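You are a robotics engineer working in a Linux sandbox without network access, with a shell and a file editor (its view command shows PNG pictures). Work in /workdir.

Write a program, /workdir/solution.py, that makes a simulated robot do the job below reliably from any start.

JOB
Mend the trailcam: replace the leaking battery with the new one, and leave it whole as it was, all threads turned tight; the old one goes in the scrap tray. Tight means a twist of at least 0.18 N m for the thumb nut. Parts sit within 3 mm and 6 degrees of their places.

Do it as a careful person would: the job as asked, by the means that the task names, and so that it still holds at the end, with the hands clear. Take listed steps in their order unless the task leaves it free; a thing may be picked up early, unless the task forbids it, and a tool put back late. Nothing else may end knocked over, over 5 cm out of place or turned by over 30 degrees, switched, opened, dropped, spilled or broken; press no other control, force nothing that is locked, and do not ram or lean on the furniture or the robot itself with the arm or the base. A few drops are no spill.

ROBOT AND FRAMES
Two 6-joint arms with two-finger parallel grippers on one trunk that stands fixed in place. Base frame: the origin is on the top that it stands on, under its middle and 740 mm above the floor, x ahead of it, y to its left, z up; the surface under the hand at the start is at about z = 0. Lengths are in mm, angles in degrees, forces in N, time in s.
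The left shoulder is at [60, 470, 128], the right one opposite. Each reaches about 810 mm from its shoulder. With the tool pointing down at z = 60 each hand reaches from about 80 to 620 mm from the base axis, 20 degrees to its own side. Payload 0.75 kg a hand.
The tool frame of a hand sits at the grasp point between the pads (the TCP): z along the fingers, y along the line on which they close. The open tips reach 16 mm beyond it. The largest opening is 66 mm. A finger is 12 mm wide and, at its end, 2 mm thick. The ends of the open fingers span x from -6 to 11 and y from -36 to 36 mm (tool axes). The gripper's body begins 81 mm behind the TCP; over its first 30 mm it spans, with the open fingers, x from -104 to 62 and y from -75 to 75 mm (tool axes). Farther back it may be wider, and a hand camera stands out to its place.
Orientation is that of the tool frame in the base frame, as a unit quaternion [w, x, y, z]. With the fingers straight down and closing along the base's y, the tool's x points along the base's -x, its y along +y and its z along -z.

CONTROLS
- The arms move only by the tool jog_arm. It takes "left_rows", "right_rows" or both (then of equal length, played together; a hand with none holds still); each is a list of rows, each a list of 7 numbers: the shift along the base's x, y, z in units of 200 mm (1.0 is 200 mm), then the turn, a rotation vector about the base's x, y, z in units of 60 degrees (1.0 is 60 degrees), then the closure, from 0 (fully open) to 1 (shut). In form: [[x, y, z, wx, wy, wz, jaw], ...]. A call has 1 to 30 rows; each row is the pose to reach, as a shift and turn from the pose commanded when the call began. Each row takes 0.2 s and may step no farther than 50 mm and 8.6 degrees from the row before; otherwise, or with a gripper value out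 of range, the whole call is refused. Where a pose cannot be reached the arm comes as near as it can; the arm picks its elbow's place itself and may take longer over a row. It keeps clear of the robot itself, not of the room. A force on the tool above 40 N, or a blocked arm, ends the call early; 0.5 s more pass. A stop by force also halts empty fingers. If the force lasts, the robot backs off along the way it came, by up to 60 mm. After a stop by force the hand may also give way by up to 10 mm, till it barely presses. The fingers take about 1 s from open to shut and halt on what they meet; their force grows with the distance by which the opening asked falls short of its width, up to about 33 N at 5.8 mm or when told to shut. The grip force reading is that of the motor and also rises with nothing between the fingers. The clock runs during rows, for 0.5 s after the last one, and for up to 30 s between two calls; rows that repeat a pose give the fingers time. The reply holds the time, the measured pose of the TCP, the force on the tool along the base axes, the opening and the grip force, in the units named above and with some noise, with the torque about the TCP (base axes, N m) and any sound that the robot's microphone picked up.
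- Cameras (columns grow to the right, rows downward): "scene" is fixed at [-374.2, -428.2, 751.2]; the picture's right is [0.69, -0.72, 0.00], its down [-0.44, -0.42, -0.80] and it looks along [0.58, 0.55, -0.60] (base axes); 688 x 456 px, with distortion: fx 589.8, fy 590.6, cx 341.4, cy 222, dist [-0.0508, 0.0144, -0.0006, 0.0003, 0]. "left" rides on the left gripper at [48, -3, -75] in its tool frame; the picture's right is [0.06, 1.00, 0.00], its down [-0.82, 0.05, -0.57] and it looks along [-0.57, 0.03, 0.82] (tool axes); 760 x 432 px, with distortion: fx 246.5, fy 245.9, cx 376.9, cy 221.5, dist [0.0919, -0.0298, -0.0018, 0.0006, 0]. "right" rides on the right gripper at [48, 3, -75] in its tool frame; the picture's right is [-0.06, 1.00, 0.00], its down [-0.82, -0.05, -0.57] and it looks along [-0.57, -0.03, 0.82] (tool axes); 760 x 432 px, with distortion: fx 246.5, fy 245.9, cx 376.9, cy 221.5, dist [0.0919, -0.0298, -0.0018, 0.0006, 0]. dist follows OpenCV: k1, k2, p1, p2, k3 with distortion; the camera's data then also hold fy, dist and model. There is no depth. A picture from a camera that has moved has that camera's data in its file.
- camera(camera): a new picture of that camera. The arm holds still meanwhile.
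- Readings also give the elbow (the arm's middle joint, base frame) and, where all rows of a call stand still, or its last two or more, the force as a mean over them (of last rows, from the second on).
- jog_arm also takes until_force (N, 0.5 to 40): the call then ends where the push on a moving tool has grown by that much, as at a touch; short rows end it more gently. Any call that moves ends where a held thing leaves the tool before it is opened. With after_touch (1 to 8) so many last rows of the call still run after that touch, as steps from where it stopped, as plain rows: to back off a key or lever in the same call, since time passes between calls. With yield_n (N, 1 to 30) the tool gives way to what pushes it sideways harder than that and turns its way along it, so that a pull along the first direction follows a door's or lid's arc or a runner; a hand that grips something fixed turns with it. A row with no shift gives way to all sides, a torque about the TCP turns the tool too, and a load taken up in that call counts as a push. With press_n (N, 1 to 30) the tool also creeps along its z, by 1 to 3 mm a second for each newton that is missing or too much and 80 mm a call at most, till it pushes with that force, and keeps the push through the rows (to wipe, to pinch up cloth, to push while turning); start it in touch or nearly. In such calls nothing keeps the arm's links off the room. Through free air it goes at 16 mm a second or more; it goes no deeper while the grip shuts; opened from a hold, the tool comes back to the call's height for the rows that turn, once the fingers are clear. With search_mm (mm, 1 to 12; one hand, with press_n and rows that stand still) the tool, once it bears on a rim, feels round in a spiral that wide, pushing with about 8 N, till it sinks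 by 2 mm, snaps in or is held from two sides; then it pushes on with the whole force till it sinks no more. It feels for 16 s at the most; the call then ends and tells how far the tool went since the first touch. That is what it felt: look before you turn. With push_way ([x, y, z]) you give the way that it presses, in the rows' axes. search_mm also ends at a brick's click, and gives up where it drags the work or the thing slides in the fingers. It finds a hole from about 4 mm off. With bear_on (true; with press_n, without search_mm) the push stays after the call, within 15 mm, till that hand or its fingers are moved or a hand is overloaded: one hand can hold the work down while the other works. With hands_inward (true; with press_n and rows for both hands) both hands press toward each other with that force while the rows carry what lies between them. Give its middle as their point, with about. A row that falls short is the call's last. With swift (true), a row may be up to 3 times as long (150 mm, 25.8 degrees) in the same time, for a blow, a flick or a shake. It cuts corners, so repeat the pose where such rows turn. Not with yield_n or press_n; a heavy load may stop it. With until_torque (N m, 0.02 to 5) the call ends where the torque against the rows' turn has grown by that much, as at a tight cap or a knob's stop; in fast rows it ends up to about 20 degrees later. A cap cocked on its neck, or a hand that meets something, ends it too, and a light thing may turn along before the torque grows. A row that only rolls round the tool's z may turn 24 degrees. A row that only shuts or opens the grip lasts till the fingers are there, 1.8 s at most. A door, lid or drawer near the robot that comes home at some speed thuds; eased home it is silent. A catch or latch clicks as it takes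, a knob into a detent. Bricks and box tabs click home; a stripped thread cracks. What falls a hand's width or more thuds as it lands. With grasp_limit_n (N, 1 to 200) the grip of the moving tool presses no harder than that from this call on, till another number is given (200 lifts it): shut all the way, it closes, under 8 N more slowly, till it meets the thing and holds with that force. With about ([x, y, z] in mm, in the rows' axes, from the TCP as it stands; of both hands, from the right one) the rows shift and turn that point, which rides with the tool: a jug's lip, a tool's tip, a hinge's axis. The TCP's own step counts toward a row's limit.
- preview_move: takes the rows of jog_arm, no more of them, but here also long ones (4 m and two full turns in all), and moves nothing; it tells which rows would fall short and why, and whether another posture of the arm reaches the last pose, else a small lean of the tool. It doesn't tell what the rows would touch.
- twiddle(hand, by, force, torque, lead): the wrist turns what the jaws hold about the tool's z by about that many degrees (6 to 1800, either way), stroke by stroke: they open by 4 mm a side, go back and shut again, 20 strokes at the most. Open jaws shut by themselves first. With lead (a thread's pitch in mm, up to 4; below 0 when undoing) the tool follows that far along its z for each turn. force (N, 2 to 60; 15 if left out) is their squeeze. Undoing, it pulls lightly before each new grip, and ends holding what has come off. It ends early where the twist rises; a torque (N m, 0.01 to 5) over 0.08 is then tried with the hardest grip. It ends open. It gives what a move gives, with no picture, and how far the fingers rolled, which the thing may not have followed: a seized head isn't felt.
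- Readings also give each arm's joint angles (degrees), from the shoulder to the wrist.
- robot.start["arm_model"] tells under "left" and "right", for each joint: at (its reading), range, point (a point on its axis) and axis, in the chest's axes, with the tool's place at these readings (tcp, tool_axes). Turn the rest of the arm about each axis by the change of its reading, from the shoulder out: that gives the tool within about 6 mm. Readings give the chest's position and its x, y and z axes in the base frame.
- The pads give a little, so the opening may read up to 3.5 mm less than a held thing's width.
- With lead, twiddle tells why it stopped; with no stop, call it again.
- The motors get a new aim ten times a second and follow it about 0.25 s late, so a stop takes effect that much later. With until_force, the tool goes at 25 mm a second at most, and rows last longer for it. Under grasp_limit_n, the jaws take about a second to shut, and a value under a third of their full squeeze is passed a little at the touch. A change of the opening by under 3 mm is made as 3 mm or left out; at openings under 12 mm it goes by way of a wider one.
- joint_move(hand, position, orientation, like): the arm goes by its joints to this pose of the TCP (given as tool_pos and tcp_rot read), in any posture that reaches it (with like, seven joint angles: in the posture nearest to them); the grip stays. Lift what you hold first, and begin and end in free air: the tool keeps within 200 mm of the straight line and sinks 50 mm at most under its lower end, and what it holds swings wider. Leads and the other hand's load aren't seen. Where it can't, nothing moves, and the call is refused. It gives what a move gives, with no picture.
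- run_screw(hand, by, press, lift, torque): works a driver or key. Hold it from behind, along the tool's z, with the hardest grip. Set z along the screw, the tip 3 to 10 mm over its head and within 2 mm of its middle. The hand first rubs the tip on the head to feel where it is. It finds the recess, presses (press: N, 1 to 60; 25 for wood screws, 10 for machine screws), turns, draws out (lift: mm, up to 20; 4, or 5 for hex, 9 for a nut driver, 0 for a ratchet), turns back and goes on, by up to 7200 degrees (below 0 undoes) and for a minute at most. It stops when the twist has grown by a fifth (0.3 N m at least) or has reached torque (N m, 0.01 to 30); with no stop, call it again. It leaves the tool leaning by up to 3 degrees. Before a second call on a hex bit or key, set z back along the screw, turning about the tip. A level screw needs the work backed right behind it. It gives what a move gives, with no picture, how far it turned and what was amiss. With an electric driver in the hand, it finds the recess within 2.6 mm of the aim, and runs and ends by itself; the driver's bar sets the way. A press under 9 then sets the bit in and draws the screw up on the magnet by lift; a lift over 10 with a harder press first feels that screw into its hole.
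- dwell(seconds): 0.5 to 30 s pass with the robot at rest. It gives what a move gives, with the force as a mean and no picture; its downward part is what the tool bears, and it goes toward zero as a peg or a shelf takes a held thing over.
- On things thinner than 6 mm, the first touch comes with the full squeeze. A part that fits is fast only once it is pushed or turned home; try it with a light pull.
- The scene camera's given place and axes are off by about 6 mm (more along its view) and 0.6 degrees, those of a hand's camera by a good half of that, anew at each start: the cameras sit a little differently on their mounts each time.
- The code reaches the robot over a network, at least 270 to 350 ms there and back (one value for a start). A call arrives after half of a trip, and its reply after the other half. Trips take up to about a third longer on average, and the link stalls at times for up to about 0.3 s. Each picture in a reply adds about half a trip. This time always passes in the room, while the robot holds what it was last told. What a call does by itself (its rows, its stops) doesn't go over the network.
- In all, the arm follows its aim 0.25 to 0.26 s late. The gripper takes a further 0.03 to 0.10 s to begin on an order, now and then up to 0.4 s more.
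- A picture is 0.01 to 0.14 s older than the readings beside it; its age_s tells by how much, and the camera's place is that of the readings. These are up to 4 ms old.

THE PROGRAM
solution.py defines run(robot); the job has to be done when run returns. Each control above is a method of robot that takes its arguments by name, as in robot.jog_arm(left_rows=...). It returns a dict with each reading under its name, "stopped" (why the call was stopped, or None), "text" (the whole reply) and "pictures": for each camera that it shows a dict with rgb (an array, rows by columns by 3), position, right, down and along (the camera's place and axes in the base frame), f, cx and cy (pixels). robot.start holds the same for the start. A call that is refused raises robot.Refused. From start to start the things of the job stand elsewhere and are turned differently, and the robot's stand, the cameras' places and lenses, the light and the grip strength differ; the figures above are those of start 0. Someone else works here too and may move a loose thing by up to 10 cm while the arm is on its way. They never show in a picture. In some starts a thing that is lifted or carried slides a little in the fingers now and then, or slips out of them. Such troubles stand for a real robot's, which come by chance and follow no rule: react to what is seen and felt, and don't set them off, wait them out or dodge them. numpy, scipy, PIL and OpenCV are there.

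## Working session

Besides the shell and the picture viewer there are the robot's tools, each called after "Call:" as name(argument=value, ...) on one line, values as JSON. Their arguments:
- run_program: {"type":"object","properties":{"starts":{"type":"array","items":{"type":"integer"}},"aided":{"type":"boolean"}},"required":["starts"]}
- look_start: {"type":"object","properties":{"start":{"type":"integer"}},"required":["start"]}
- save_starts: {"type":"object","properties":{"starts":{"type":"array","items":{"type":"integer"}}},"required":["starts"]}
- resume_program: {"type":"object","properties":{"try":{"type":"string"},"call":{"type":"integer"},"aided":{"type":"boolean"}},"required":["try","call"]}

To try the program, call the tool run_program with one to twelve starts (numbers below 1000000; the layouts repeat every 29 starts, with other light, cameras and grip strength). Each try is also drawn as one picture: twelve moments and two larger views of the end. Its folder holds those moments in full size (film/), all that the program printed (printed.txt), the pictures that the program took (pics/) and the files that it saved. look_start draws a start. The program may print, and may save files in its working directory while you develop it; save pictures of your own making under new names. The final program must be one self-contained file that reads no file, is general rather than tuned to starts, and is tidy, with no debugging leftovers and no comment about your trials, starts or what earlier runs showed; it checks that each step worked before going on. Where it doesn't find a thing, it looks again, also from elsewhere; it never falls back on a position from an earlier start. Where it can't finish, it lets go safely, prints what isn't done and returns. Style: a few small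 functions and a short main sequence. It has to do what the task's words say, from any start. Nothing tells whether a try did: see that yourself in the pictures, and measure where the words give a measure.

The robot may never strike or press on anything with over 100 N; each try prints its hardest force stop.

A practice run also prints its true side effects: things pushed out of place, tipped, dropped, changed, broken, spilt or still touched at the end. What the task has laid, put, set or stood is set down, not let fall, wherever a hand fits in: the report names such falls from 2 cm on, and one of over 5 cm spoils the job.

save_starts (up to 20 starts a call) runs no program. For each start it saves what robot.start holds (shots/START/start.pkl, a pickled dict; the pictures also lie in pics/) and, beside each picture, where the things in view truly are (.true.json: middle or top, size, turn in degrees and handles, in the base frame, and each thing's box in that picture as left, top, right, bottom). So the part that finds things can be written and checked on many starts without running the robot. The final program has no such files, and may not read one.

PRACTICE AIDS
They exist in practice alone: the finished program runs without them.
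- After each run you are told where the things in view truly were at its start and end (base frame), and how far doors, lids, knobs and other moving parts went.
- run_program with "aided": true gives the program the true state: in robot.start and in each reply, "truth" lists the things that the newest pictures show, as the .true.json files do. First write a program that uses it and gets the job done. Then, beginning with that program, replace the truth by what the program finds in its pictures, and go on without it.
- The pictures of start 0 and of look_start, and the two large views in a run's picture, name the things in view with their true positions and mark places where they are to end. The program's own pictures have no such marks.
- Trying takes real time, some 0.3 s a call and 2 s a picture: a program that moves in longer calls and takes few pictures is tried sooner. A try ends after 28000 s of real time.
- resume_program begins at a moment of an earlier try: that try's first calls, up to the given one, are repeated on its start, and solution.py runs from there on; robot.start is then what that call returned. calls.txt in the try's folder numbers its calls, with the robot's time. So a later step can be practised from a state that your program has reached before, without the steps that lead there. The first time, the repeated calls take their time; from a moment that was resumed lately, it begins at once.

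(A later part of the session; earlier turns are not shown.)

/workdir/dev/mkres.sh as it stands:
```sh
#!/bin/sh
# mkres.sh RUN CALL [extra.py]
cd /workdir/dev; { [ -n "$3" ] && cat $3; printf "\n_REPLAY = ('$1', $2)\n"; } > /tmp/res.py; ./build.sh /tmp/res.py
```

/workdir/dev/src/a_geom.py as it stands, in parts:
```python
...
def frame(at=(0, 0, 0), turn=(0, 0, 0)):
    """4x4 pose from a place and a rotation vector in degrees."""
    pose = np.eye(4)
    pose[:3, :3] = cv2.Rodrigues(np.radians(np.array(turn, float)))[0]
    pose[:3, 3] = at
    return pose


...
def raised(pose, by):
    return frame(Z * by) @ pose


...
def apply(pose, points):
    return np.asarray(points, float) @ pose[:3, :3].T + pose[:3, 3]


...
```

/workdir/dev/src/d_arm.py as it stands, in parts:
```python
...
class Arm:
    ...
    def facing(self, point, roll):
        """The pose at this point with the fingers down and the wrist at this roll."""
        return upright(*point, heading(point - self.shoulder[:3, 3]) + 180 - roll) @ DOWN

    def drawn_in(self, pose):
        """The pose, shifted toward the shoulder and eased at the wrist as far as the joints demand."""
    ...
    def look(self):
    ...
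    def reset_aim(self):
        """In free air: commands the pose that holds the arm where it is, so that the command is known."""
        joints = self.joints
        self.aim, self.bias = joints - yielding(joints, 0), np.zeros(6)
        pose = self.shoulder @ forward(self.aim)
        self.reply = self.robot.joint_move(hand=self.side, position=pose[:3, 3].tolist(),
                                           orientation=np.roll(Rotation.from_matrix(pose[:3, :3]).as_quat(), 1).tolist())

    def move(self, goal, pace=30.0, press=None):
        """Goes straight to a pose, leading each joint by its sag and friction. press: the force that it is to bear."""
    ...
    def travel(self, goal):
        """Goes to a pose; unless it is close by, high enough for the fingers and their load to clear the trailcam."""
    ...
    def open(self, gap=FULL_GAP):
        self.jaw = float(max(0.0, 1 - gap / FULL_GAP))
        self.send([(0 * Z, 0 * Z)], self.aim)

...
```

```bash
cd /workdir && grep -H "left the tool" runs/*/out.txt | grep -v PRINT | cut -c1-200; echo; grep -H "^PRINT" runs/02[2-5]*/out.txt | grep -v mended | cut -c1-200; ls runs | wc -l
```

```text
runs/012_start3/out.txt:355 pick_up/move t=710.7 l p=[438.9, 91.7, 71.9] j7=-44.3 F=[4.2, -3.9, 2.2] Tz=0.0 gap=0.0/26.4 {'stopped': 'stopped in row 6 (left hand): the held thing left the tool; the co
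runs/012_start3/out.txt:<run_path>.Stopped: stopped in row 6 (left hand): the held thing left the tool; the commanded pose is now the measured one
runs/018_start13/out.txt:323 fit/insert/travel/move t=697.4 l p=[270.2, 127.3, 192.9] j7=18.0 F=[0.1, 1.9, -2.0] Tz=-0.04 gap=0.0/23.8 {'stopped': 'stopped in row 6 (left hand): the held thing left th
runs/018_start27/out.txt:294 fit/insert/travel/move t=627.0 l p=[290.4, 55.7, 163.2] j7=-4.8 F=[4.9, -7.2, 3.7] Tz=-0.04 gap=0.0/17.4 {'stopped': 'stopped in row 5 (left hand): the held thing left the
runs/018_start8/out.txt:345 fit/insert/travel/move t=759.5 l p=[308.3, 3.3, 193.7] j7=2.0 F=[7.3, -11.8, 5.6] Tz=-0.05 gap=0.0/22.4 {'stopped': 'stopped in row 6 (left hand): the held thing left the t
runs/019_start27/out.txt:203 remove/take/lift/move t=449.7 l p=[143.6, 84.4, 197.7] j7=-17.1 F=[-0.8, -1.7, -0.7] Tz=0.0 gap=0.0/19.7 {'stopped': 'stopped in row 10 (left hand): the held thing left th
runs/022_start15/out.txt:402 fit/take/pick_up/lift/move t=826.5 l p=[350.9, 592.8, 70.9] j7=-115.4 F=[1.1, 0.7, 1.9] Tz=0.05 gap=0.0/17.7 {'stopped': 'stopped in row 11 (left hand): the held thing lef
runs/025_start110/out.txt:217 remove/take/take_off/lift/move t=482.1 l p=[240.7, 68.7, 215.3] j7=-23.6 F=[-0.3, 3.0, -0.9] Tz=0.01 gap=0.0/19.7 {'stopped': 'stopped in row 16 (left hand): the held thi
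runs/025_start111/out.txt:264 scrap/take/take_off/lift/move t=566.5 l p=[243.2, 65.2, 208.1] j7=-22.6 F=[3.1, -5.6, 3.6] Tz=0.01 gap=0.0/23.9 {'stopped': 'stopped in row 16 (left hand): the held thing
runs/026_start111/out.txt:264 scrap/take/take_off/lift/move t=566.5 l p=[243.2, 65.2, 208.1] j7=-22.6 F=[3.1, -5.6, 3.6] Tz=0.01 gap=0.0/23.9 {'stopped': 'stopped in row 16 (left hand): the held thing

runs/022_start15/out.txt:PRINT fit cover: it has been moved
runs/022_start15/out.txt:PRINT fit cover: stopped in row 11 (left hand): the held thing left the tool; the commanded pose is now the measured one
runs/022_start17/out.txt:PRINT fit new battery: it has been moved
runs/022_start18/out.txt:PRINT fit cover: it has been moved
runs/022_start21/out.txt:PRINT fit thumb nut: it does not sit in its place
runs/022_start25/out.txt:PRINT Stopped, as there is no free place for the new battery. Not done: fit new battery, fit contact bar, fit cover, fit thumb nut, fit thumb nut
runs/023_start16/out.txt:PRINT fit thumb nut: it does not sit in its place
runs/023_start22/out.txt:PRINT fit contact bar: it has been moved
runs/023_start24/out.txt:PRINT fit thumb nut: it has been moved
runs/023_start25/out.txt:PRINT fit thumb nut: it does not sit in its place
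runs/023_start25/out.txt:PRINT fit thumb nut: it does not sit in its place
runs/023_start25/out.txt:PRINT fit thumb nut: it does not sit in its place
runs/023_start25/out.txt:PRINT fit thumb nut: it does not sit in its place
runs/023_start25/out.txt:PRINT fit thumb nut: stopped in row 2 (left hand): the force on the tool passed its limit at 40 N (the readings are from after the stop); the commanded pose is now the measure
runs/023_start25/out.txt:PRINT Stopped, as the thumb nut could not be handled. Not done: fit thumb nut, fit thumb nut
runs/024_start1/out.txt:PRINT undo [-0.14, -0.16, -0.11, -0.12, -0.14, -0.11, -0.07, -0.06, -0.08, -0.06, -0.06, -0.06, -0.06, -0.04, -0.1, -0.09, -0.06, -0.07, -0.08, -0.07, -0.07, -0.02, -0.04, -0.0
runs/024_start1/out.txt:PRINT True
runs/024_start1/out.txt:PRINT undo [-0.11, -0.22, -0.19, -0.25, -0.24, -0.21, -0.26, -0.22, -0.21, -0.18, -0.16, -0.15, -0.16, -0.08, -0.1, -0.09, -0.06, -0.1, -0.08, -0.08, -0.07, -0.04, -0.02, -0.08
runs/024_start1/out.txt:PRINT True
runs/024_start1/out.txt:PRINT 0.32
runs/024_start1/out.txt:PRINT undo [-0.19, -0.31, -0.35, -0.33, -0.32, -0.29, -0.28, -0.25, -0.25, -0.24, -0.23, -0.21, -0.17, -0.21, -0.13, -0.14, -0.15, -0.15, -0.08, -0.05, -0.09, -0.06, -0.07, -0.
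runs/024_start25/out.txt:PRINT undo [-0.12, -0.17, -0.08, -0.07, -0.08, -0.07, -0.09, -0.08, -0.05, -0.04, -0.06, -0.08, -0.04, -0.05, -0.05, -0.05, -0.05, -0.03, -0.07, -0.06, -0.03, -0.04, -0.02, -0
runs/024_start25/out.txt:PRINT True
runs/024_start25/out.txt:PRINT undo [-0.18, -0.23, -0.26, -0.25, -0.2, -0.16, -0.09, -0.14, -0.17, -0.14, -0.12, -0.14, -0.13, -0.07, -0.1, -0.09, -0.07, -0.08, -0.03, -0.08, -0.05, -0.06, -0.04, -0.0
runs/024_start25/out.txt:PRINT True
runs/024_start25/out.txt:PRINT 0.30000000000000004
runs/024_start25/out.txt:PRINT undo [-0.2, -0.25, -0.32, -0.3, -0.25, -0.35, -0.31, -0.23, -0.29, -0.22, -0.18, -0.23, -0.25, -0.16, -0.18, -0.16, -0.13, -0.11, -0.08, -0.12, -0.07, -0.08, -0.07, -0.0
runs/025_start102/out.txt:PRINT fit contact bar: it has been moved
runs/025_start104/out.txt:PRINT fit cover: it does not go in
runs/025_start108/out.txt:PRINT fit thumb nut: it has been moved
runs/025_start109/out.txt:PRINT fit contact bar: it has been moved
runs/025_start110/out.txt:PRINT remove cover: stopped in row 16 (left hand): the held thing left the tool; the commanded pose is now the measured one
runs/025_start110/out.txt:PRINT remove cover: the fingers came down on something
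runs/025_start110/out.txt:PRINT remove cover: the fingers came down on something
runs/025_start110/out.txt:PRINT remove cover: the fingers came down on something
runs/025_start110/out.txt:PRINT remove cover: the fingers came down on something
runs/025_start110/out.txt:PRINT Stopped, as the cover could not be handled. Not done: remove cover, remove contact bar, scrap leaking battery, fit new battery, fit contact bar, fit cover, fit thumb nu
runs/025_start111/out.txt:PRINT scrap leaking battery: stopped in row 16 (left hand): the held thing left the tool; the commanded pose is now the measured one
runs/025_start111/out.txt:PRINT Stopped, as no hand can get at the leaking battery. Not done: scrap leaking battery, fit new battery, fit contact bar, fit cover, fit thumb nut, fit thumb nut
109
```

```bash
cd /workdir && grep -n "insert" -A3 runs/025_start104/out.txt | grep -E "lower left|check_hold|PRINT" | head -80 | tr '\n' ';' | cut -c1-3000; echo; cat dev/lefts.py; python3 dev/lefts.py '025_*'
```

```text
858:364 fit/insert/check_hold/look PICTURE left;900-      # lower left 4.5;973:416 fit/insert/check_hold/look PICTURE left;1001-      # lower left 1.1;1072:461 fit/insert/check_hold/look PICTURE left;1102-      # lower left 23.6;1134-      # lower left 11.4;1152-      # lower left 7.3;1176-      # lower left 11.6;1194-      # lower left 7.4;1220-      # lower left 9.7;1238-      # lower left 7.3;1264-      # lower left 7.4;1288-      # lower left 7.1;1314-      # lower left 7.2;1338-      # lower left 10.7;1366-      # lower left 7.1;1392-      # lower left 6.8;1416-      # lower left 10.9;1446-      # lower left 6.7;1470-      # lower left 10.8;1496-      # lower left 10.8;1522-      # lower left 10.6;1548-      # lower left 10.6;1576-      # lower left 8.8;1579-PRINT fit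 cover: it does not go in;1645:722 fit/insert/check_hold/look PICTURE left;1693-      # lower left 4.5;1721-      # lower left 4.2;1743-      # lower left 0.4;1809:797 fit/insert/check_hold/look PICTURE left;1829-      # lower left 5.2;1990:895 fit/insert/check_hold/look PICTURE left;2012-      # lower left 5.1;

import glob,re,sys
for d in sorted(glob.glob('/workdir/runs/'+sys.argv[1])):
    L=open(d+'/out.txt').read().split('\n'); o={'set_down':[],'insert':[],'feel':[],'touch':[]}; tag=''
    for l in L:
        if l[:1].isdigit(): tag=l.split()[1]
        if '# lower' in l:
            for k in o:
                if k in tag: o[k].append(l.split()[-1]); break
    print(d[-11:],' | '.join(k+' '+' '.join(v) for k,v in o.items() if v),'| tw',*[l.split()[3] for l in L if '# tighten' in l])
25_start100 set_down -0.7 -0.9 1.0 0.9 -0.1 0.1 | insert 5.9 0.4 0.0 5.4 4.6 | feel 0.3 0.1 0.1 0.8 1.0 | touch -0.6 | tw 0.29 0.33
25_start101 set_down -1.2 0.3 3.7 1.5 0.9 | insert 7.3 1.4 0.7 4.6 4.8 | feel 0.1 0.2 -0.2 1.2 1.0 | touch 0.4 | tw 0.30 0.29
25_start102 set_down -1.4 -0.9 1.4 4.7 0.2 | insert 5.2 2.7 0.2 4.6 4.5 | feel 0.2 0.2 0.0 0.8 0.9 | touch -0.4 | tw 0.30 0.32
25_start103 set_down -0.5 -0.6 3.5 2.3 1.0 | insert 5.7 19.3 19.3 1.2 0.2 4.2 4.9 | feel 0.5 0.2 0.2 1.0 1.2 | touch -0.1 | tw 0.33 0.30
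25_start104 set_down -0.9 -2.2 2.5 1.6 1.3 0.0 0.7 | insert 4.5 1.1 23.6 11.4 7.3 11.6 7.4 9.7 7.3 7.4 7.1 7.2 10.7 7.1 6.8 10.9 6.7 10.8 10.8 10.6 10.6 8.8 4.5 4.2 0.4 5.2 5.1 | feel -0.1 -0.3 -0.0 0.7 0.7 | touch 0.1 | tw 0.30 0.29
25_start105 set_down -0.7 -1.6 2.1 1.2 0.4 -0.1 | insert 6.1 1.1 0.5 5.0 5.2 | feel 0.4 0.1 0.1 0.9 0.8 | touch -0.5 | tw 0.29 0.29
25_start106 set_down -2.8 -0.9 1.7 3.6 0.1 | insert 6.2 18.8 18.6 0.5 0.0 4.6 5.1 | feel 0.2 0.1 -0.0 1.1 1.2 | touch -0.6 | tw 0.29 0.35
25_start107 set_down -2.2 -4.9 -0.4 2.3 -1.5 | insert 5.4 1.0 3.7 2.1 10.8 4.5 4.4 | feel 0.1 0.1 0.1 1.1 0.8 | touch -0.0 | tw 0.29 0.30
25_start108 set_down -0.7 3.4 0.4 1.6 0.1 1.1 | insert 5.9 1.5 0.6 4.5 4.9 | feel -0.0 -0.0 -0.2 0.7 0.8 | touch 0.4 | tw 0.35 0.29
25_start109 set_down -0.3 -0.9 0.9 1.3 0.5 1.1 | insert 5.9 0.5 0.5 4.6 5.0 | feel -0.1 0.1 -0.1 0.8 0.7 | touch -0.3 | tw 0.29 0.31
25_start110 set_down -1.2 -1.7 | feel 16.3 | touch -0.5 | tw
25_start111 set_down -1.0 -1.3 4.4 1.0 | feel -12.6 | touch -0.1 | tw
```

```bash
cd /workdir && sed -n '1040,1200p' runs/025_start104/out.txt | cut -c1-190; sed -n '1579,1745p' runs/025_start104/out.txt | grep -E "check_hold|# fit|hover|lower left|settle" | cut -c1-200
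```

```text
446 fit/take/pick_up/move t=928.8 l p=[304.7, 506.7, 64.1] j7=53.4 F=[-2.7, -0.7, -2.4] Tz=0.06 gap=65.9/0.2 
      # move to [306.7 504.8  68.1] err [ 0.2 -1.2  0.5] dq [-0.36 -0.09 -0.03  0.12  0.05 -0.38] press None
447 fit/take/pick_up/look PICTURE left
      # likeness cover 0.83
448 fit/take/pick_up/grasp/open t=930.4 l p=[304.9, 506.7, 64.2] j7=53.4 F=[-4.6, -0.8, -2.0] Tz=0.02 gap=65.9/0.1 
449 take/pick_up/grasp/settle/move t=932.0 l p=[304.8, 507.8, 64.0] j7=52.9 F=[-0.6, 0.4, -1.9] Tz=0.02 gap=65.9/0.2 
      # move to [306.7 504.8  68.1] err [ 0.4 -0.1  0.4] dq [ 0.09 -0.02 -0.08 -0.19  0.04  0.25] press None
      # settle bias [-0.1  -0.12  0.01  0.11 -0.01  0.01] slack [0.16 0.52 0.52 0.09 0.3  0.23]
450 fit/take/pick_up/grasp/move t=934.7 l p=[302.9, 507.7, 33.0] j7=52.4 F=[4.0, 0.4, -4.1] Tz=-0.07 gap=65.9/0.1 
      # move to [306.7 504.8  37.7] err [-1.2  0.7 -0.4] dq [0.17 0.09 0.   0.05 0.27 0.41] press None
451 take/pick_up/grasp/settle/move t=936.4 l p=[305.5, 507.7, 34.3] j7=52.8 F=[0.6, -0.4, -0.9] Tz=0.03 gap=65.9/0.1 
      # move to [306.7 504.8  37.7] err [1.4 0.7 0.9] dq [ 0.16 -0.23  0.02 -0.05 -0.35  0.2 ] press None
452 take/pick_up/grasp/settle/move t=938.0 l p=[302.9, 506.9, 34.3] j7=52.3 F=[-1.4, -0.8, -1.1] Tz=-0.08 gap=65.9/0.1 
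      # move to [306.6 504.8  38.7] err [-1.2 -0.2 -0. ] dq [ 0.01  0.1  -0.11 -0.    0.51  0.38] press None
453 take/pick_up/grasp/settle/move t=939.6 l p=[304.5, 507.4, 34.3] j7=53.0 F=[0.2, 0.2, 0.8] Tz=0.04 gap=65.9/0.0 
      # move to [306.7 504.8  38.7] err [0.4 0.4 0. ] dq [-0.02 -0.06  0.06  0.15 -0.23 -0.36] press None
      # settle bias [-0.15 -0.08  0.01  0.13 -0.07 -0.06] slack [0.19 0.46 0.52 0.1  0.14 0.12]
454 take/pick_up/grasp/close_on/shut t=941.4 l p=[304.7, 507.4, 34.4] j7=52.9 F=[-2.1, -0.7, 0.3] Tz=0.02 gap=50.9/32.7 
455 fit/take/pick_up/lift/move t=944.9 l p=[305.8, 508.6, 74.4] j7=53.1 F=[-0.2, -0.6, -0.1] Tz=0.09 gap=50.9/33.2 
      # move to [307.3 505.2  78.8] err [0.7 0.  0.2] dq [ 0.02  0.07 -0.12 -0.05 -0.01 -0.02] press 0
456 fit/take/pick_up/check_hold/look PICTURE left
      # fit share 0.98 n 157 x [-0.72  0.34 -0.28  0.05  0.68  0.05]
      # fit share 0.98 n 157 x [-0.72  0.34 -0.28  0.05  0.68  0.05]
      # fit share 0.73 n 159 x [-0.01  0.34 -0.33  0.02  0.64  0.06]
      # check_hold cover [-0.44 -0.06 -1.32] [-0.15  0.61 -0.18]
457 fit/insert/travel/move t=948.3 l p=[308.4, 512.2, 223.9] j7=53.4 F=[0.5, 1.2, -0.7] Tz=-0.06 gap=50.9/32.6 
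      # move to [308.  505.2 230. ] err [ 0.9  0.6 -1.2] dq [-0.1   0.09  0.15  0.26 -0.39 -0.18] press None
458 fit/insert/travel/move t=951.9 l p=[269.5, 282.1, 225.3] j7=17.6 F=[-5.8, 5.6, -4.4] Tz=0.03 gap=50.9/32.6 
459 fit/insert/travel/move t=955.4 l p=[240.1, 119.8, 227.5] j7=-25.1 F=[-2.8, 3.5, -2.0] Tz=0.02 gap=50.9/32.5 
      # move to [238.6 118.  230. ] err [-2.   0.3  1.5] dq [-0.26 -0.52  0.39  0.03 -0.31  0.01] press None
460 fit/insert/travel/move t=957.0 l p=[241.9, 121.4, 220.8] j7=-25.0 F=[-2.5, 6.2, -5.7] Tz=0.01 gap=50.9/32.8 
      # move to [238.6 118.  226. ] err [-0.2  1.8 -1.2] dq [ 0.08 -0.14  0.41  0.02  0.01  0.08] press None
461 fit/insert/check_hold/look PICTURE left
      # fit share 0.99 n 159 x [-0.3  -0.1  -0.12 -0.02 -0.05  0.02]
      # fit share 0.99 n 159 x [-0.31 -0.1  -0.12 -0.02 -0.05  0.02]
      # fit share 0.99 n 159 x [-0.3  -0.1  -0.12 -0.01 -0.05  0.02]
      # check_hold cover [-0.71 -0.16 -1.43] [-0.16  0.56 -0.16]
462 fit/insert/settle/move t=959.2 l p=[241.9, 120.3, 212.2] j7=-24.9 F=[-2.6, 4.8, -4.1] Tz=-0.03 gap=50.9/32.6 
      # move to [238.6 118.4 217.4] err [-0.1  0.3 -1.2] dq [-0.    0.03  0.2   0.01 -0.11  0.11] press None
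      # settle bias [-0.06  0.08 -0.33  0.04  0.17 -0.1 ] slack [0.14 0.6  0.51 0.04 0.26 0.14]
463 fit/insert/lower/move t=961.2 l p=[241.6, 120.7, 208.4] j7=-24.9 F=[-3.2, 6.2, -6.3] Tz=0.02 gap=50.9/33.1 
      # move to [238.6 118.4 213.2] err [-0.4  0.6 -0.8] dq [-0.03  0.09  0.04  0.04  0.21  0.06] press 0.0
464 fit/insert/lower/move t=963.2 l p=[242.6, 119.1, 206.2] j7=-24.6 F=[-2.1, 2.9, -4.2] Tz=0.0 gap=50.9/32.4 
      # move to [238.6 118.4 209.4] err [ 0.6 -1.   0.8] dq [-0.07 -0.01 -0.14  0.16 -0.19 -0.33] press 0.0
465 fit/insert/lower/move t=965.3 l p=[242.4, 120.7, 203.6] j7=-24.6 F=[-3.4, 7.7, -5.7] Tz=-0.01 gap=50.9/32.8 
      # move to [238.6 118.4 207.2] err [0.4 0.6 0.4] dq [ 0.03  0.02 -0.1   0.11  0.21 -0.15] press 0.2
466 fit/insert/lower/move t=967.3 l p=[242.3, 120.8, 201.0] j7=-24.6 F=[-2.6, 4.9, -3.8] Tz=-0.04 gap=50.9/33.0 
      # move to [238.6 118.4 204.6] err [0.3 0.7 0.4] dq [ 0.02 -0.01 -0.07  0.11  0.2  -0.18] press 0.0
467 fit/insert/lower/move t=969.4 l p=[242.7, 120.5, 196.2] j7=-24.8 F=[-0.4, 0.9, -1.6] Tz=0.0 gap=50.9/32.5 
      # move to [238.6 118.4 199. ] err [0.7 0.3 1.2] dq [ 0.07 -0.1  -0.1   0.09  0.07  0.07] press 0.0
468 fit/insert/lower/move t=971.5 l p=[242.3, 121.3, 191.7] j7=-24.8 F=[1.3, -3.3, -2.2] Tz=0.01 gap=50.9/32.7 
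      # move to [238.6 118.4 197.2] err [ 0.3  1.1 -1.5] dq [0.05 0.19 0.04 0.11 0.25 0.03] press 0.8
469 fit/insert/lower/move t=973.5 l p=[242.7, 120.7, 186.5] j7=-24.8 F=[2.7, -5.5, 1.5] Tz=0.0 gap=50.9/33.4 
      # move to [238.6 118.4 189.7] err [0.7 0.4 0.8] dq [ 0.07  0.13 -0.32  0.08  0.42  0.02] press 0.0
470 fit/insert/lower/move t=975.6 l p=[243.0, 119.9, 186.2] j7=-24.8 F=[2.8, -5.4, 2.5] Tz=-0.01 gap=50.9/33.5 
      # move to [238.6 118.4 187.5] err [ 1.  -0.4  2.7] dq [ 0.06  0.01 -0.54  0.09  0.39 -0.  ] press 0.2
471 fit/insert/lower/move t=977.6 l p=[242.2, 121.4, 183.3] j7=-24.8 F=[-3.3, 6.3, -4.5] Tz=-0.02 gap=50.9/33.3 
      # move to [238.6 118.4 187.2] err [0.2 1.1 0.1] dq [ 0.05 -0.02  0.    0.09  0.24  0.06] press 3.3
472 fit/insert/lower/move t=979.7 l p=[242.2, 121.3, 181.4] j7=-24.8 F=[0.1, 0.5, 0.5] Tz=-0.01 gap=50.9/32.9 
      # move to [238.6 118.4 184.3] err [0.2 1.  1.1] dq [ 0.04 -0.02 -0.19  0.09  0.44 -0.04] press 2.4
473 fit/insert/lower/move t=981.8 l p=[242.3, 121.2, 181.1] j7=-24.7 F=[-2.3, 3.5, 0.1] Tz=-0.06 gap=50.9/32.7 
      # move to [238.6 118.4 182.4] err [0.3 0.9 2.7] dq [ 0.07 -0.2  -0.26  0.06  0.43 -0.03] press 3.0
      # lower left 23.6
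474 fit/insert/move t=983.4 l p=[242.7, 120.4, 186.4] j7=-24.7 F=[-1.5, 1.7, -2.7] Tz=0.03 gap=50.9/33.2 
      # move to [238.9 119.2 188.1] err [ 0.4 -0.7  2.3] dq [-0.02  0.05 -0.5   0.03  0.35 -0.06] press 0
475 fit/insert/settle/move t=985.0 l p=[240.9, 120.0, 185.6] j7=-24.5 F=[2.1, -5.4, 1.7] Tz=0.01 gap=50.9/32.0 
      # move to [238.  119.  188.1] err [-0.5 -0.9  1.5] dq [-0.15  0.09 -0.41  0.06  0.34 -0.29] press None
476 fit/insert/settle/move t=986.7 l p=[241.5, 120.2, 184.1] j7=-24.5 F=[0.1, 0.7, -1.9] Tz=0.01 gap=50.9/32.8 
      # move to [238.  119.  188.1] err [ 0.1 -0.7  0. ] dq [-0.08  0.07 -0.09  0.1  -0.06 -0.24] press None
477 fit/insert/settle/move t=988.3 l p=[241.5, 120.3, 184.0] j7=-24.5 F=[1.3, -4.8, 0.6] Tz=0.04 gap=50.9/33.0 
      # move to [237.9 118.9 188.1] err [ 0.2 -0.5 -0.1] dq [ 0.01 -0.01  0.04 -0.04 -0.2  -0.14] press None
478 fit/insert/settle/move t=989.9 l p=[240.7, 121.5, 184.2] j7=-24.7 F=[0.3, -1.2, -0.3] Tz=-0.03 gap=50.9/32.7 
      # move to [237.9 118.9 188. ] err [-0.7  0.7  0.2] dq [-0.08 -0.01 -0.01  0.07  0.27  0.09] press None
479 fit/insert/settle/move t=991.6 l p=[241.6, 121.4, 184.2] j7=-24.5 F=[1.7, -4.9, 0.3] Tz=-0.01 gap=50.9/32.8 
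      # move to [237.8 118.9 188.2] err [ 0.3  0.6 -0. ] dq [ 0.07 -0.05  0.06  0.02  0.02  0.08] press None
480 fit/insert/settle/move t=993.2 l p=[241.9, 120.9, 184.2] j7=-24.5 F=[0.1, 0.8, -3.1] Tz=0.02 gap=50.9/32.6 
      # move to [237.9 119.  188.2] err [0.6 0.  0. ] dq [-0.01  0.04 -0.05  0.18  0.01 -0.18] press None
481 fit/insert/settle/move t=994.8 l p=[241.8, 121.1, 184.4] j7=-24.5 F=[0.4, -0.3, -3.0] Tz=0.02 gap=50.9/32.9 
      # move to [237.9 118.9 188.2] err [0.5 0.3 0.2] dq [-0.   -0.05  0.02  0.16 -0.03 -0.17] press None
482 fit/insert/settle/move t=996.5 l p=[240.9, 120.8, 184.5] j7=-24.8 F=[0.7, 0.4, -1.7] Tz=-0.05 gap=50.9/32.9 
      # move to [237.9 118.9 188.4] err [-0.4 -0.1  0.1] dq [-0.01 -0.01 -0.01 -0.1   0.05  0.18] press None
      # settle bias [-0.04  0.06 -0.18 -0.05  0.06 -0.04] slack [0.15 0.62 0.61 0.1  0.31 0.21]
483 fit/insert/lower/move t=998.5 l p=[240.7, 121.9, 181.0] j7=-24.6 F=[-3.4, 7.6, -5.8] Tz=-0.05 gap=50.9/32.5 
      # move to [237.9 118.9 185.5] err [-0.6  1.  -0.5] dq [ 0.06 -0.11  0.24 -0.15  0.01 -0.01] press 0.0
484 fit/insert/lower/move t=1000.5 l p=[241.1, 120.3, 176.5] j7=-24.6 F=[1.4, -3.7, 0.1] Tz=0.02 gap=50.9/33.0 
      # move to [237.9 118.9 182. ] err [-0.2 -0.6 -1.5] dq [-0.01  0.15  0.09 -0.11 -0.2   0.13] press 0.0
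485 fit/insert/lower/move t=1002.6 l p=[241.0, 120.3, 172.8] j7=-24.8 F=[-2.2, 4.7, -6.7] Tz=-0.09 gap=50.9/33.1 
      # move to [237.9 118.9 177.5] err [-0.3 -0.7 -0.7] dq [-0.05  0.06  0.05 -0.06 -0.19  0.06] press 0.0
486 fit/insert/lower/move t=1004.6 l p=[241.1, 120.6, 168.9] j7=-24.7 F=[0.0, -1.7, 1.8] Tz=0.05 gap=50.9/32.7 
      # move to [237.9 118.9 170.8] err [-0.2 -0.4  2.1] dq [-0.   -0.22 -0.11 -0.09  0.01  0.08] press 0.0
487 fit/insert/lower/move t=1006.7 l p=[241.1, 120.6, 168.9] j7=-24.7 F=[1.8, -2.2, 4.5] Tz=-0.01 gap=50.9/32.6 
      # move to [237.9 118.9 169.9] err [-0.2 -0.4  3. ] dq [ 0.05 -0.27 -0.22 -0.2   0.13  0.15] press 2.1
488 fit/insert/lower/move t=1008.7 l p=[241.1, 120.6, 168.9] j7=-24.7 F=[-1.6, 0.5, 4.0] Tz=-0.03 gap=50.9/32.6 
      # move to [237.9 118.9 169.9] err [-0.2 -0.4  3. ] dq [-0.02 -0.32 -0.15 -0.05  0.04  0.05] press 5.6
      # lower left 11.4
489 fit/insert/move t=1010.4 l p=[242.5, 120.0, 172.1] j7=-24.8 F=[2.2, -3.9, -0.8] Tz=0.03 gap=50.9/32.9 
      # move to [237.7 118.5 175.9] err [ 1.4 -0.6  0.2] dq [ 0.18  0.11 -0.19 -0.07 -0.08  0.21] press 0
490 fit/insert/settle/move t=1012.1 l p=[242.3, 120.4, 172.5] j7=-24.6 F=[-3.1, 3.2, -3.3] Tz=-0.05 gap=50.9/33.1 
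      # move to [239.  117.8 175.9] err [-0.1  0.6  0.6] dq [-0.03 -0.18  0.13  0.11 -0.04 -0.18] press None
491 fit/insert/settle/move t=1013.7 l p=[242.9, 119.4, 172.5] j7=-24.7 F=[0.4, -0.7, -2.1] Tz=-0.02 gap=50.9/32.8 
      # move to [238.9 117.9 176.5] err [ 0.6 -0.5  0. ] dq [ 0.08  0.03 -0.04 -0.07 -0.16  0.03] press None
492 fit/insert/settle/move t=1015.4 l p=[242.6, 120.2, 172.5] j7=-24.8 F=[-0.8, 0.0, -0.9] Tz=0.01 gap=50.9/33.6 
      # move to [239.  117.9 176.5] err [0.2 0.2 0. ] dq [ 0.07  0.05 -0.07 -0.05  0.13  0.02] press None
      # settle bias [-0.04  0.11 -0.22 -0.05  0.08 -0.04] slack [0.15 0.65 0.64 0.1  0.26 0.21]
493 fit/insert/lower/move t=1017.4 l p=[242.2, 120.2, 168.7] j7=-24.9 F=[-3.2, 7.0, -6.1] Tz=0.01 gap=50.9/33.0 
      # move to [239.  117.9 173.5] err [-0.2  0.2 -0.8] dq [ 0.04 -0.13  0.32 -0.1  -0.34  0.13] press 0.0
494 fit/insert/lower/move t=1019.2 l p=[242.8, 120.2, 164.8] j7=-24.9 F=[0.0, 1.6, -1.5] Tz=0.02 gap=50.9/32.4 
      # move to [239.  117.9 169.7] err [ 0.4  0.2 -0.9] dq [ 0.   -0.01  0.2   0.12 -0.25  0.04] press 0.0
495 fit/insert/lower/move t=1021.2 l p=[242.7, 120.2, 164.7] j7=-24.9 F=[1.0, -1.9, 5.1] Tz=0.03 gap=50.9/32.9 
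      # move to [239.  117.9 165.8] err [0.3 0.2 2.9] dq [ 0.   -0.31 -0.15  0.09  0.14  0.04] press 0.0
496 fit/insert/lower/move t=1023.3 l p=[242.8, 120.2, 164.7] j7=-24.9 F=[0.2, -1.7, 8.6] Tz=0.04 gap=50.9/32.3 
      # move to [239.  117.9 165.7] err [0.4 0.2 3. ] dq [ 0.02 -0.3  -0.17  0.09  0.16  0.05] press 3.4
      # lower left 7.3
497 fit/insert/move t=1025.0 l p=[243.7, 120.6, 169.0] j7=-25.2 F=[0.9, -0.9, -0.5] Tz=-0.02 gap=50.9/32.6 
      # move to [239.4 118.1 171.7] err [0.9 0.4 1.3] dq [ 0.13 -0.11 -0.11  0.03  0.1   0.15] press 0
498 fit/insert/settle/move t=1026.7 l p=[243.3, 120.6, 169.1] j7=-24.7 F=[2.0, -4.2, 0.7] Tz=0.03 gap=50.9/32.5 
      # move to [239.4 118.8 171.7] err [ 0.6 -0.3  1.4] dq [ 0.05 -0.04 -0.22  0.    0.12 -0.19] press None
499 fit/insert/settle/move t=1028.3 l p=[243.3, 120.6, 168.7] j7=-24.7 F=[-0.7, 2.4, -1.9] Tz=0.0 gap=50.9/32.6 
      # move to [239.4 118.8 171.7] err [ 0.6 -0.3  1. ] dq [ 0.09 -0.12 -0.03 -0.06 -0.13 -0.07] press None
500 fit/insert/settle/move t=1029.9 l p=[243.0, 120.5, 168.6] j7=-25.1 F=[1.6, -3.4, 0.5] Tz=0.03 gap=50.9/33.6 
      # move to [239.4 118.9 172.7] err [ 0.2 -0.5 -0.1] dq [ 0.01 -0.03  0.06 -0.03 -0.23  0.09] press None
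501 fit/insert/settle/move t=1031.5 l p=[242.8, 120.5, 168.6] j7=-25.1 F=[1.7, -3.9, 1.0] Tz=0.0 gap=50.9/33.1 
      # move to [239.4 118.9 172.6] err [ 0.  -0.5 -0. ] dq [-0.03 -0.02  0.02 -0.01 -0.16  0.05] press None
502 fit/insert/settle/move t=1033.2 l p=[242.6, 120.5, 168.6] j7=-25.1 F=[1.0, -1.8, -1.1] Tz=0.02 gap=50.9/32.4 
      # move to [239.4 118.9 172.6] err [-0.2 -0.5  0. ] dq [ 0.05  0.03 -0.04 -0.2  -0.05  0.15] press None
503 fit/insert/settle/move t=1034.8 l p=[242.5, 120.5, 168.6] j7=-25.1 F=[5.1, -11.3, 4.6] Tz=0.03 gap=50.9/32.7 
      # move to [239.4 118.9 172.6] err [-0.3 -0.5 -0. ] dq [-0.01 -0.01  0.01 -0.12 -0.11  0.08] press None
504 fit/insert/settle/move t=1036.4 l p=[241.9, 120.4, 169.0] j7=-25.0 F=[2.9, -6.9, 2.7] Tz=0.01 gap=50.9/33.1 
      # move to [239.4 118.9 172.6] err [-0.9 -0.6  0.4] dq [-0.14 -0.02 -0.05 -0.04  0.02 -0.06] press None
505 fit/insert/settle/move t=1038.1 l p=[241.9, 120.4, 169.0] j7=-25.0 F=[1.9, -3.2, 1.7] Tz=0.01 gap=50.9/33.0 
      # move to [239.4 118.8 171.7] err [-0.8 -0.5  1.3] dq [-0.03 -0.17 -0.02 -0.21 -0.02  0.08] press None
      # settle bias [-0.05  0.18 -0.15  0.06  0.25  0.  ] slack [0.16 0.7  0.6  0.17 0.31 0.17]
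506 fit/insert/lower/move t=1040.1 l p=[241.9, 120.4, 169.0] j7=-24.9 F=[-1.6, 0.8, 1.5] Tz=0.01 gap=50.9/32.6 
      # move to [239.4 118.8 170. ] err [-0.9 -0.5  3. ] dq [-0.11 -0.27 -0.22 -0.07  0.2  -0.02] press 0.0
507 fit/insert/lower/move t=1042.1 l p=[241.9, 120.4, 169.0] j7=-24.9 F=[1.0, -2.6, 6.8] Tz=0.04 gap=50.9/32.1 
      # move to [239.4 118.8 170. ] err [-0.9 -0.5  3. ] dq [-0.11 -0.27 -0.22 -0.07  0.21 -0.02] press 3.5
      # lower left 11.6
508 fit/insert/move t=1043.8 l p=[241.0, 120.4, 171.9] j7=-24.9 F=[-0.1, 0.1, -1.8] Tz=0.04 gap=50.9/33.4 
      # move to [238.5 118.3 176. ] err [-0.9  0.  -0.1] dq [-0.13  0.09 -0.1   0.03  0.26  0.05] press 0
509 fit/insert/settle/move t=1045.4 l p=[242.1, 119.0, 170.4] j7=-24.5 F=[4.6, -9.6, 1.8] Tz=0.01 gap=50.9/33.0 
      # move to [238.4 117.4 176. ] err [ 0.3 -0.4 -1.6] dq [-0.03  0.32 -0.12  0.1   0.07 -0.19] press None
510 fit/insert/settle/move t=1047.0 l p=[241.9, 119.4, 169.9] j7=-24.5 F=[5.2, -10.9, 2.1] Tz=0.05 gap=50.9/32.5 
      # move to [238.4 117.4 176. ] err [ 0.1 -0.  -2.1] dq [-0.03  0.26  0.07  0.1  -0.05 -0.2 ] press None
511 fit/insert/settle/move t=1048.7 l p=[241.5, 119.8, 172.4] j7=-24.9 F=[-1.1, 1.4, -2.1] Tz=0.0 gap=50.9/32.7 
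      # move to [238.4 117.4 176. ] err [-0.3  0.4  0.4] dq [-0.04 -0.09  0.05  0.07  0.05  0.21] press None
      # settle bias [-0.05  0.03 -0.13  0.01  0.23  0.06] slack [0.16 0.66 0.56 0.18 0.3  0.13]
512 fit/insert/lower/move t=1050.7 l p=[241.4, 120.1, 168.1] j7=-24.6 F=[-3.4, 6.0, -5.6] Tz=-0.01 gap=50.9/32.7 
      # move to [238.3 117.4 173.4] err [-0.3  0.6 -1.3] dq [ 0.01 -0.01  0.26 -0.   -0.13 -0.08] press 0.0
513 fit/insert/lower/move t=1052.8 l p=[241.4, 119.9, 164.9] j7=-24.7 F=[-0.9, 1.1, -2.4] Tz=0.02 gap=50.9/32.6 
      # move to [238.3 117.4 169.1] err [-0.3  0.4 -0.2] dq [ 0.02 -0.1   0.17 -0.07 -0.1   0.09] press 0.0
514 fit/insert/lower/move t=1054.8 l p=[241.6, 119.9, 164.9] j7=-24.7 F=[3.2, -6.7, 6.8] Tz=0.04 gap=50.9/32.7 
      # move to [238.3 117.4 165.9] err [-0.1  0.4  3. ] dq [ 0.03 -0.26 -0.24 -0.03  0.36  0.09] press 0.0
515 fit/insert/lower/move t=1056.8 l p=[241.5, 119.9, 164.9] j7=-24.7 F=[0.1, 1.3, 1.7] Tz=-0.01 gap=50.9/32.6 
      # move to [238.3 117.4 165.9] err [-0.2  0.4  3. ] dq [-0.02 -0.4  -0.04  0.05  0.1   0.01] press 3.5
      # lower left 7.4
516 fit/insert/move t=1058.5 l p=[242.2, 118.7, 169.1] j7=-24.7 F=[1.2, -4.3, 0.3] Tz=-0.03 gap=50.9/33.5 
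      # move to [238.1 117.8 171.9] err [ 0.7 -1.2  1.2] dq [ 0.03  0.05 -0.3  -0.04 -0.    0.06] press 0
517 fit/insert/settle/move t=1060.1 l p=[241.1, 120.3, 168.0] j7=-24.7 F=[-0.8, -1.4, -0.6] Tz=0.06 gap=50.9/32.8 
      # move to [238.4 119.4 171.9] err [-0.7 -1.2  0.1] dq [-0.16  0.05 -0.09  0.01 -0.09 -0.01] press None
518 fit/insert/settle/move t=1061.8 l p=[241.0, 120.2, 168.1] j7=-24.6 F=[-0.6, -1.1, -3.6] Tz=0.01 gap=50.9/32.8 
      # move to [238.2 119.3 172. ] err [-0.6 -1.1  0.1] dq [-0.17 -0.08  0.1   0.02 -0.35 -0.11] press None
697 recover/set_down/check_hold/look PICTURE left
      # fit share 0.99 n 165 x [-0.04  0.01 -6.08  0.08  1.09  0.11]
      # fit share 0.99 n 165 x [-0.04  0.01 -6.08  0.08  1.09  0.11]
      # fit share 0.99 n 165 x [-0.03  0.01 -6.08  0.08  1.09  0.11]
      # check_hold cover [-1.45 -0.11 -7.5 ] [-0.07  1.65 -0.06]
      # lower left 0.7
708 take/pick_up/hover/travel/move t=1402.7 l p=[263.1, 418.8, 131.5] j7=-103.1 F=[-3.9, 1.1, -1.7] Tz=-0.03 gap=65.9/0.0 
709 fit/take/pick_up/hover/look PICTURE left
      # fit share 0.71 n 252 x [ 1.06 -0.26  0.03  0.02  0.06 -0.35]
      # hover left cover [254.  396.4   0.7] yaw 59.6 z [0. 0. 1.] grip [254.  396.4  35.7] yaw 59.6 z [ 0.  0. -1.]
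713 take/pick_up/grasp/settle/move t=1408.7 l p=[254.6, 400.6, 62.8] j7=-97.9 F=[4.7, -1.3, -1.5] Tz=-0.05 gap=65.9/0.2 
      # settle bias [-0.06 -0.02 -0.16 -0.02  0.03  0.01] slack [0.31 0.48 0.39 0.09 0.25 0.41]
715 take/pick_up/grasp/settle/move t=1413.0 l p=[253.8, 399.9, 32.5] j7=-97.7 F=[-0.9, 0.4, -2.6] Tz=-0.04 gap=65.9/0.0 
      # settle bias [-0.01 -0.02 -0.12 -0.08  0.06  0.05] slack [0.34 0.46 0.41 0.13 0.23 0.44]
718 fit/take/pick_up/check_hold/look PICTURE left
      # fit share 0.95 n 160 x [-1.18 -0.2   0.4   0.02 -0.53  0.29]
      # fit share 0.95 n 160 x [-1.18 -0.2   0.4   0.02 -0.53  0.29]
      # fit share 0.94 n 160 x [-1.15 -0.2   0.4   0.03 -0.53  0.29]
      # check_hold cover [-0.8  -0.08  0.21] [ 0.01 -0.4   0.28]
722 fit/insert/check_hold/look PICTURE left
      # fit share 0.99 n 159 x [-0.41 -0.03 -0.07 -0.01 -0.14  0.02]
      # fit share 0.99 n 159 x [-0.41 -0.03 -0.07 -0.01 -0.14  0.02]
      # fit share 0.99 n 159 x [-0.41 -0.03 -0.07 -0.04 -0.13  0.02]
      # check_hold cover [-1.13 -0.13  0.13] [-0.03 -0.53  0.3 ]
723 fit/insert/settle/move t=1430.8 l p=[241.9, 120.2, 209.6] j7=-25.7 F=[2.6, -4.6, 0.8] Tz=-0.01 gap=50.9/33.4 
724 fit/insert/settle/move t=1432.5 l p=[241.9, 120.3, 209.8] j7=-25.3 F=[3.0, -7.0, 1.0] Tz=-0.02 gap=50.9/33.2 
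725 fit/insert/settle/move t=1434.1 l p=[241.4, 122.3, 212.3] j7=-25.7 F=[-2.0, 3.2, -5.9] Tz=-0.01 gap=50.9/33.1 
726 fit/insert/settle/move t=1435.7 l p=[241.7, 121.8, 212.5] j7=-25.4 F=[2.2, -4.0, 1.2] Tz=0.0 gap=50.9/33.3 
727 fit/insert/settle/move t=1437.4 l p=[242.1, 120.8, 212.3] j7=-25.4 F=[4.8, -9.4, 3.5] Tz=0.01 gap=50.9/32.5 
728 fit/insert/settle/move t=1439.0 l p=[242.1, 121.2, 212.3] j7=-25.4 F=[1.1, -2.0, -1.1] Tz=0.01 gap=50.9/32.9 
      # settle bias [ 0.01 -0.22  0.04  0.    0.08  0.02] slack [0.23 0.59 0.46 0.09 0.21 0.25]
      # lower left 4.5
745 fit/insert/settle/move t=1473.0 l p=[241.7, 121.5, 165.1] j7=-25.5 F=[0.1, -1.4, -0.9] Tz=0.01 gap=50.9/32.6 
746 fit/insert/settle/move t=1474.6 l p=[241.5, 121.5, 165.0] j7=-25.6 F=[2.1, -4.6, 1.1] Tz=-0.04 gap=50.9/33.4 
747 fit/insert/settle/move t=1476.2 l p=[240.9, 121.7, 164.1] j7=-25.4 F=[-1.2, -0.5, -3.4] Tz=0.06 gap=50.9/32.5 
748 fit/insert/settle/move t=1477.9 l p=[240.9, 121.7, 164.2] j7=-25.3 F=[0.6, -3.0, -3.2] Tz=0.03 gap=50.9/33.0 
749 fit/insert/settle/move t=1479.5 l p=[240.9, 121.7, 164.3] j7=-25.2 F=[4.6, -11.6, 2.9] Tz=0.05 gap=50.9/32.8 
750 fit/insert/settle/move t=1481.1 l p=[240.9, 121.7, 163.9] j7=-25.4 F=[3.7, -10.5, 2.5] Tz=0.07 gap=50.9/32.8 
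751 fit/insert/settle/move t=1482.8 l p=[240.9, 121.7, 163.9] j7=-25.3 F=[4.5, -9.4, 3.5] Tz=0.09 gap=50.9/32.8 
752 fit/insert/settle/move t=1484.4 l p=[240.9, 121.7, 164.0] j7=-25.2 F=[-0.3, 1.0, -5.0] Tz=0.06 gap=50.9/33.3 
      # settle bias [ 0.1  -0.04  0.04  0.14  0.32  0.07] slack [0.28 0.71 0.46 0.15 0.38 0.28]
      # lower left 4.2
758 fit/insert/settle/move t=1495.8 l p=[241.2, 121.5, 163.3] j7=-25.4 F=[-1.4, 1.6, -1.9] Tz=0.03 gap=50.9/32.9 
759 fit/insert/settle/move t=1497.4 l p=[242.2, 120.8, 163.6] j7=-25.5 F=[0.6, -0.8, -1.6] Tz=0.01 gap=50.9/33.1 
760 fit/insert/settle/move t=1499.0 l p=[242.2, 120.9, 163.6] j7=-25.5 F=[1.7, -2.2, -1.1] Tz=0.03 gap=50.9/32.5 
761 fit/insert/settle/move t=1500.7 l p=[242.0, 120.8, 163.6] j7=-25.5 F=[-0.8, 1.2, -2.2] Tz=0.04 gap=50.9/33.2 
762 fit/insert/settle/move t=1502.3 l p=[241.9, 120.7, 163.7] j7=-25.5 F=[-0.7, 0.8, -1.9] Tz=0.0 gap=50.9/32.9 
      # settle bias [ 0.13  0.03 -0.03 -0.03  0.3   0.1 ] slack [0.3  0.76 0.51 0.18 0.38 0.3 ]
      # lower left 0.4
```

```bash
cd /workdir && grep -B12 "left the tool" runs/018_start8/out.txt | cut -c1-160 | head -30; sed -n '/^264 /,$p' runs/025_start111/out.txt | grep -E "PRINT|# spot|# sight|# hover|# feel" | cut -c1-200
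```

```text
      # move to [322.6   2.4  52.6] err [ 0.4  0.1 -0.3] dq [-0.02  0.09 -0.1   0.17  0.08 -0.17] press None
      # settle bias [ 0.11  0.29 -0.46 -0.14  0.19  0.05] slack [0.16 0.9  0.41 0.12 0.22 0.2 ]
342 hand_over/pick_up/grasp/close_on/shut t=752.8 l p=[306.8, 0.3, 53.6] j7=1.6 F=[-3.5, 3.6, -1.0] Tz=0.04 gap=24.6/32.4 
      T ('new battery', '[305.0, -7.0, 25.0]', -66.0, 0)
343 fit/hand_over/pick_up/lift/move t=756.5 l p=[306.9, 0.5, 92.0] j7=1.8 F=[4.7, -7.6, -0.8] Tz=0.0 gap=24.6/32.3 
      T ('new battery', '[306.0, -7.0, 64.0]', -66.0, 0)
      # move to [322.2   2.4  92.6] err [ 0.1 -0.1 -1.7] dq [ 0.02  0.25 -0.13 -0.04  0.07 -0.17] press 0
344 fit/hand_over/pick_up/check_hold/look PICTURE left
      # fit share 0.94 n 79 x [-0.76  0.18  0.9  -0.24  0.68  0.01]
      # fit share 0.94 n 79 x [-0.76  0.18  0.9  -0.24  0.68  0.  ]
      # fit share 0.94 n 79 x [-0.76  0.17  0.9  -0.24  0.68  0.  ]
      # check_hold new battery [-1.48 -0.57  1.23] [-0.56  0.74 -0.12]
345 fit/insert/travel/move t=759.5 l p=[308.3, 3.3, 193.7] j7=2.0 F=[7.3, -11.8, 5.6] Tz=-0.05 gap=0.0/22.4 {'stopped': 'stopped in row 6 (left hand): the held 
      T ('new battery', '[221.0, -92.0, 13.0]', -45.0, 90)
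PRINT fit new battery: stopped in row 6 (left hand): the held thing left the tool; the commanded pose is now the measured one
PRINT scrap leaking battery: stopped in row 16 (left hand): the held thing left the tool; the commanded pose is now the measured one
      # feel leaking battery rise None
      # sightings leaking battery 
      # sightings leaking battery 0.47 [199.  49.] 89; 0.24 [271.  78.] 96
      # sightings leaking battery 0.43 [459. 222.] -3; 0.42 [ 21. -19.] 46; 0.37 [673. 282.] 15
      # sightings leaking battery 
      # sightings leaking battery 
      # spot leaking battery False [231.4  63.2   0. ] yaw 89.1 z [0. 0. 1.]
      # sightings leaking battery 0.63 [ 86. 168.] 0; 0.43 [-18.  36.] 0; 0.42 [202.  86.] 0
      # sightings leaking battery 0.55 [289. 654.] 0; 0.44 [299. 197.] 0; 0.44 [197.  55.] 0
      # sightings leaking battery 0.42 [678. 249.] 0; 0.39 [46.  0.] 0; 0.36 [201.  53.] 0
      # sightings leaking battery 0.69 [136. 237.] 0; 0.68 [ 89. 172.] 0; 0.36 [-102.  377.] 0
      # sightings leaking battery 0.59 [  96. -347.] 0; 0.55 [ 87. 167.] 0; 0.52 [136. 236.] 0
      # spot leaking battery False [231.4  63.2   0. ] yaw 89.1 z [0. 0. 1.]
      # sightings leaking battery 0.47 [267. 103.] 97; 0.39 [199.  48.] 89
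      # sightings leaking battery 0.68 [197. 110.] 84; 0.41 [255.   7.] -171
      # sightings leaking battery 0.63 [199. 112.] 87; 0.49 [259. -34.] 42; 0.46 [444. 235.] 88
      # sightings leaking battery 0.57 [262.  23.] 93; 0.40 [200.  -3.] 113
      # sightings leaking battery 
      # spot leaking battery True [197.2 110.2   0. ] yaw 84.5 z [0. 0. 1.]
      # hover left leaking battery None grip None
      # sightings trailcam 
      # sightings trailcam 0.57 [243.  47.] 86; 0.38 [455. 325.] 84; 0.35 [-137.  612.] 89
      # sightings trailcam 0.70 [236.  65.] 91; 0.33 [479. 376.] 89; 0.25 [242. 638.] 54
      # sightings trailcam 0.68 [236.  71.] 92
      # sightings trailcam 
      # hover right leaking battery None grip None
PRINT Stopped, as no hand can get at the leaking battery. Not done: scrap leaking battery, fit new battery, fit contact bar, fit cover, fit thumb nut, fit thumb nut
```

```bash
cd /workdir/dev && cat > t_look.py <<'EOF'


def recover(bench):
    arm = bench.arm; part = arm.load; arm.load = None; arm.open()
    arm.move(arm.drawn_in(raised(arm.pose, 40)), 8); arm.reset_aim()
    for roll in (140, 80, 25, -25, -80, -140):
        arm.travel(arm.drawn_in(arm.facing(apply(bench.trailcam.pose, Z * 245), roll) @ frame(X * 60, Y * 4 * np.sign(roll)))); arm.look()
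    raise ValueError
EOF
./mkres.sh 025_start110 217 t_look.py; cat build.sh; cat sub.py; cat t_fallen.py
```

```text
1349 solution.py
#!/bin/sh
# build.sh [final]
cd /workdir/dev
if [ "$1" = final ]; then cat src/*.py > ../solution.py; else cat src/*.py $1 wrap.py > ../solution.py; fi
cd .. && python3 -c "import solution" && wc -l solution.py
def sub(p,a,b):
    p='/workdir/dev/'+p; s=open(p).read(); assert a in s,a; open(p,'w').write(s.replace(a,b))
def cut(f,a,b,new):
    s=open(f).read(); i=s.index(a); j=s.index(b,i); open(f,'w').write(s[:i]+new+s[j:])
G='src/a_geom.py'; V='src/b_vision.py'; A='src/d_arm.py'; B='src/e_bench.py'; J='src/f_job.py'; C='src/c_things.py'


def run(robot):
    bench = Bench(robot); prepare(bench, None); cell = bench.new_cell; left = [3]
    def trial(bench, cell):
        arm = take(bench, cell); print('holding', P(arm.pose))
        if left[0]:
            left[0] -= 1
            pose = bench.free_spot(arm, arm)
            g = arm.facing(apply(pose, Z * 75), (-70, 20, 100)[left[0]])
            arm.travel(g); arm.move(g @ frame(turn=Y * (25, -25, 25)[left[0]])); arm.open(40); arm.shut()
            raise Mishap('test drop')
        set_down(bench, arm, bench.free_spot(arm, arm))
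    attempt(bench, trial, cell)
```

Call:
resume_program(try="025_start110", call=217, aided=true)

```text
start 110: the program ran to its end; ended at 523 s after 15 calls; force stops 0; side effects: none; picture: runs/027_start110/film.png
truly, at the start (base frame, mm): new battery middle [329.0, 58.0, 25.0], turned -67.0 degrees; top cover middle [240.0, 70.0, 145.0], turned -90.0 degrees; thumb nut middle [240.0, 126.0, 174.0], turned -90.0 degrees; thumb nut middle [240.0, 14.0, 174.0], turned -90.0 degrees; cam scrap top [259.0, 298.0, 4.0], turned -130.0 degrees; leaflet middle [549.0, 398.0, 133.0], turned -90.0 degrees; scrap tray middle [259.0, 298.0, 13.0], turned -130.0 degrees; mug middle [598.0, -443.0, 48.0], turned -60.0 degrees
truly, at the end (base frame, mm): new battery middle [329.0, 58.0, 25.0], turned -67.0 degrees; top cover middle [239.0, 70.0, 161.0], turned -90.0 degrees; thumb nut middle [75.0, 180.0, 9.0], turned -36.0 degrees; cam scrap top [259.0, 298.0, 4.0], turned -130.0 degrees; scrap tray middle [259.0, 298.0, 13.0], turned -130.0 degrees; mug middle [598.0, -443.0, 48.0], turned -60.0 degrees
remove cover: stopped in row 16 (left hand): the held thing left the tool; the commanded pose is now the measured one
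Traceback (most recent call last):
  File "solution.py", line 1342, in run
    try: _run(_Robot(robot))
         ~~~~^^^^^^^^^^^^^^^
  File "solution.py", line 1254, in run
    attempt(bench, *steps[0])
    ~~~~~~~^^^^^^^^^^^^^^^^^^
  File "solution.py", line 1227, in attempt
    recover(bench)
    ~~~~~~~^^^^^^^
  File "solution.py", line 1267, in recover
    raise ValueError
ValueError
```

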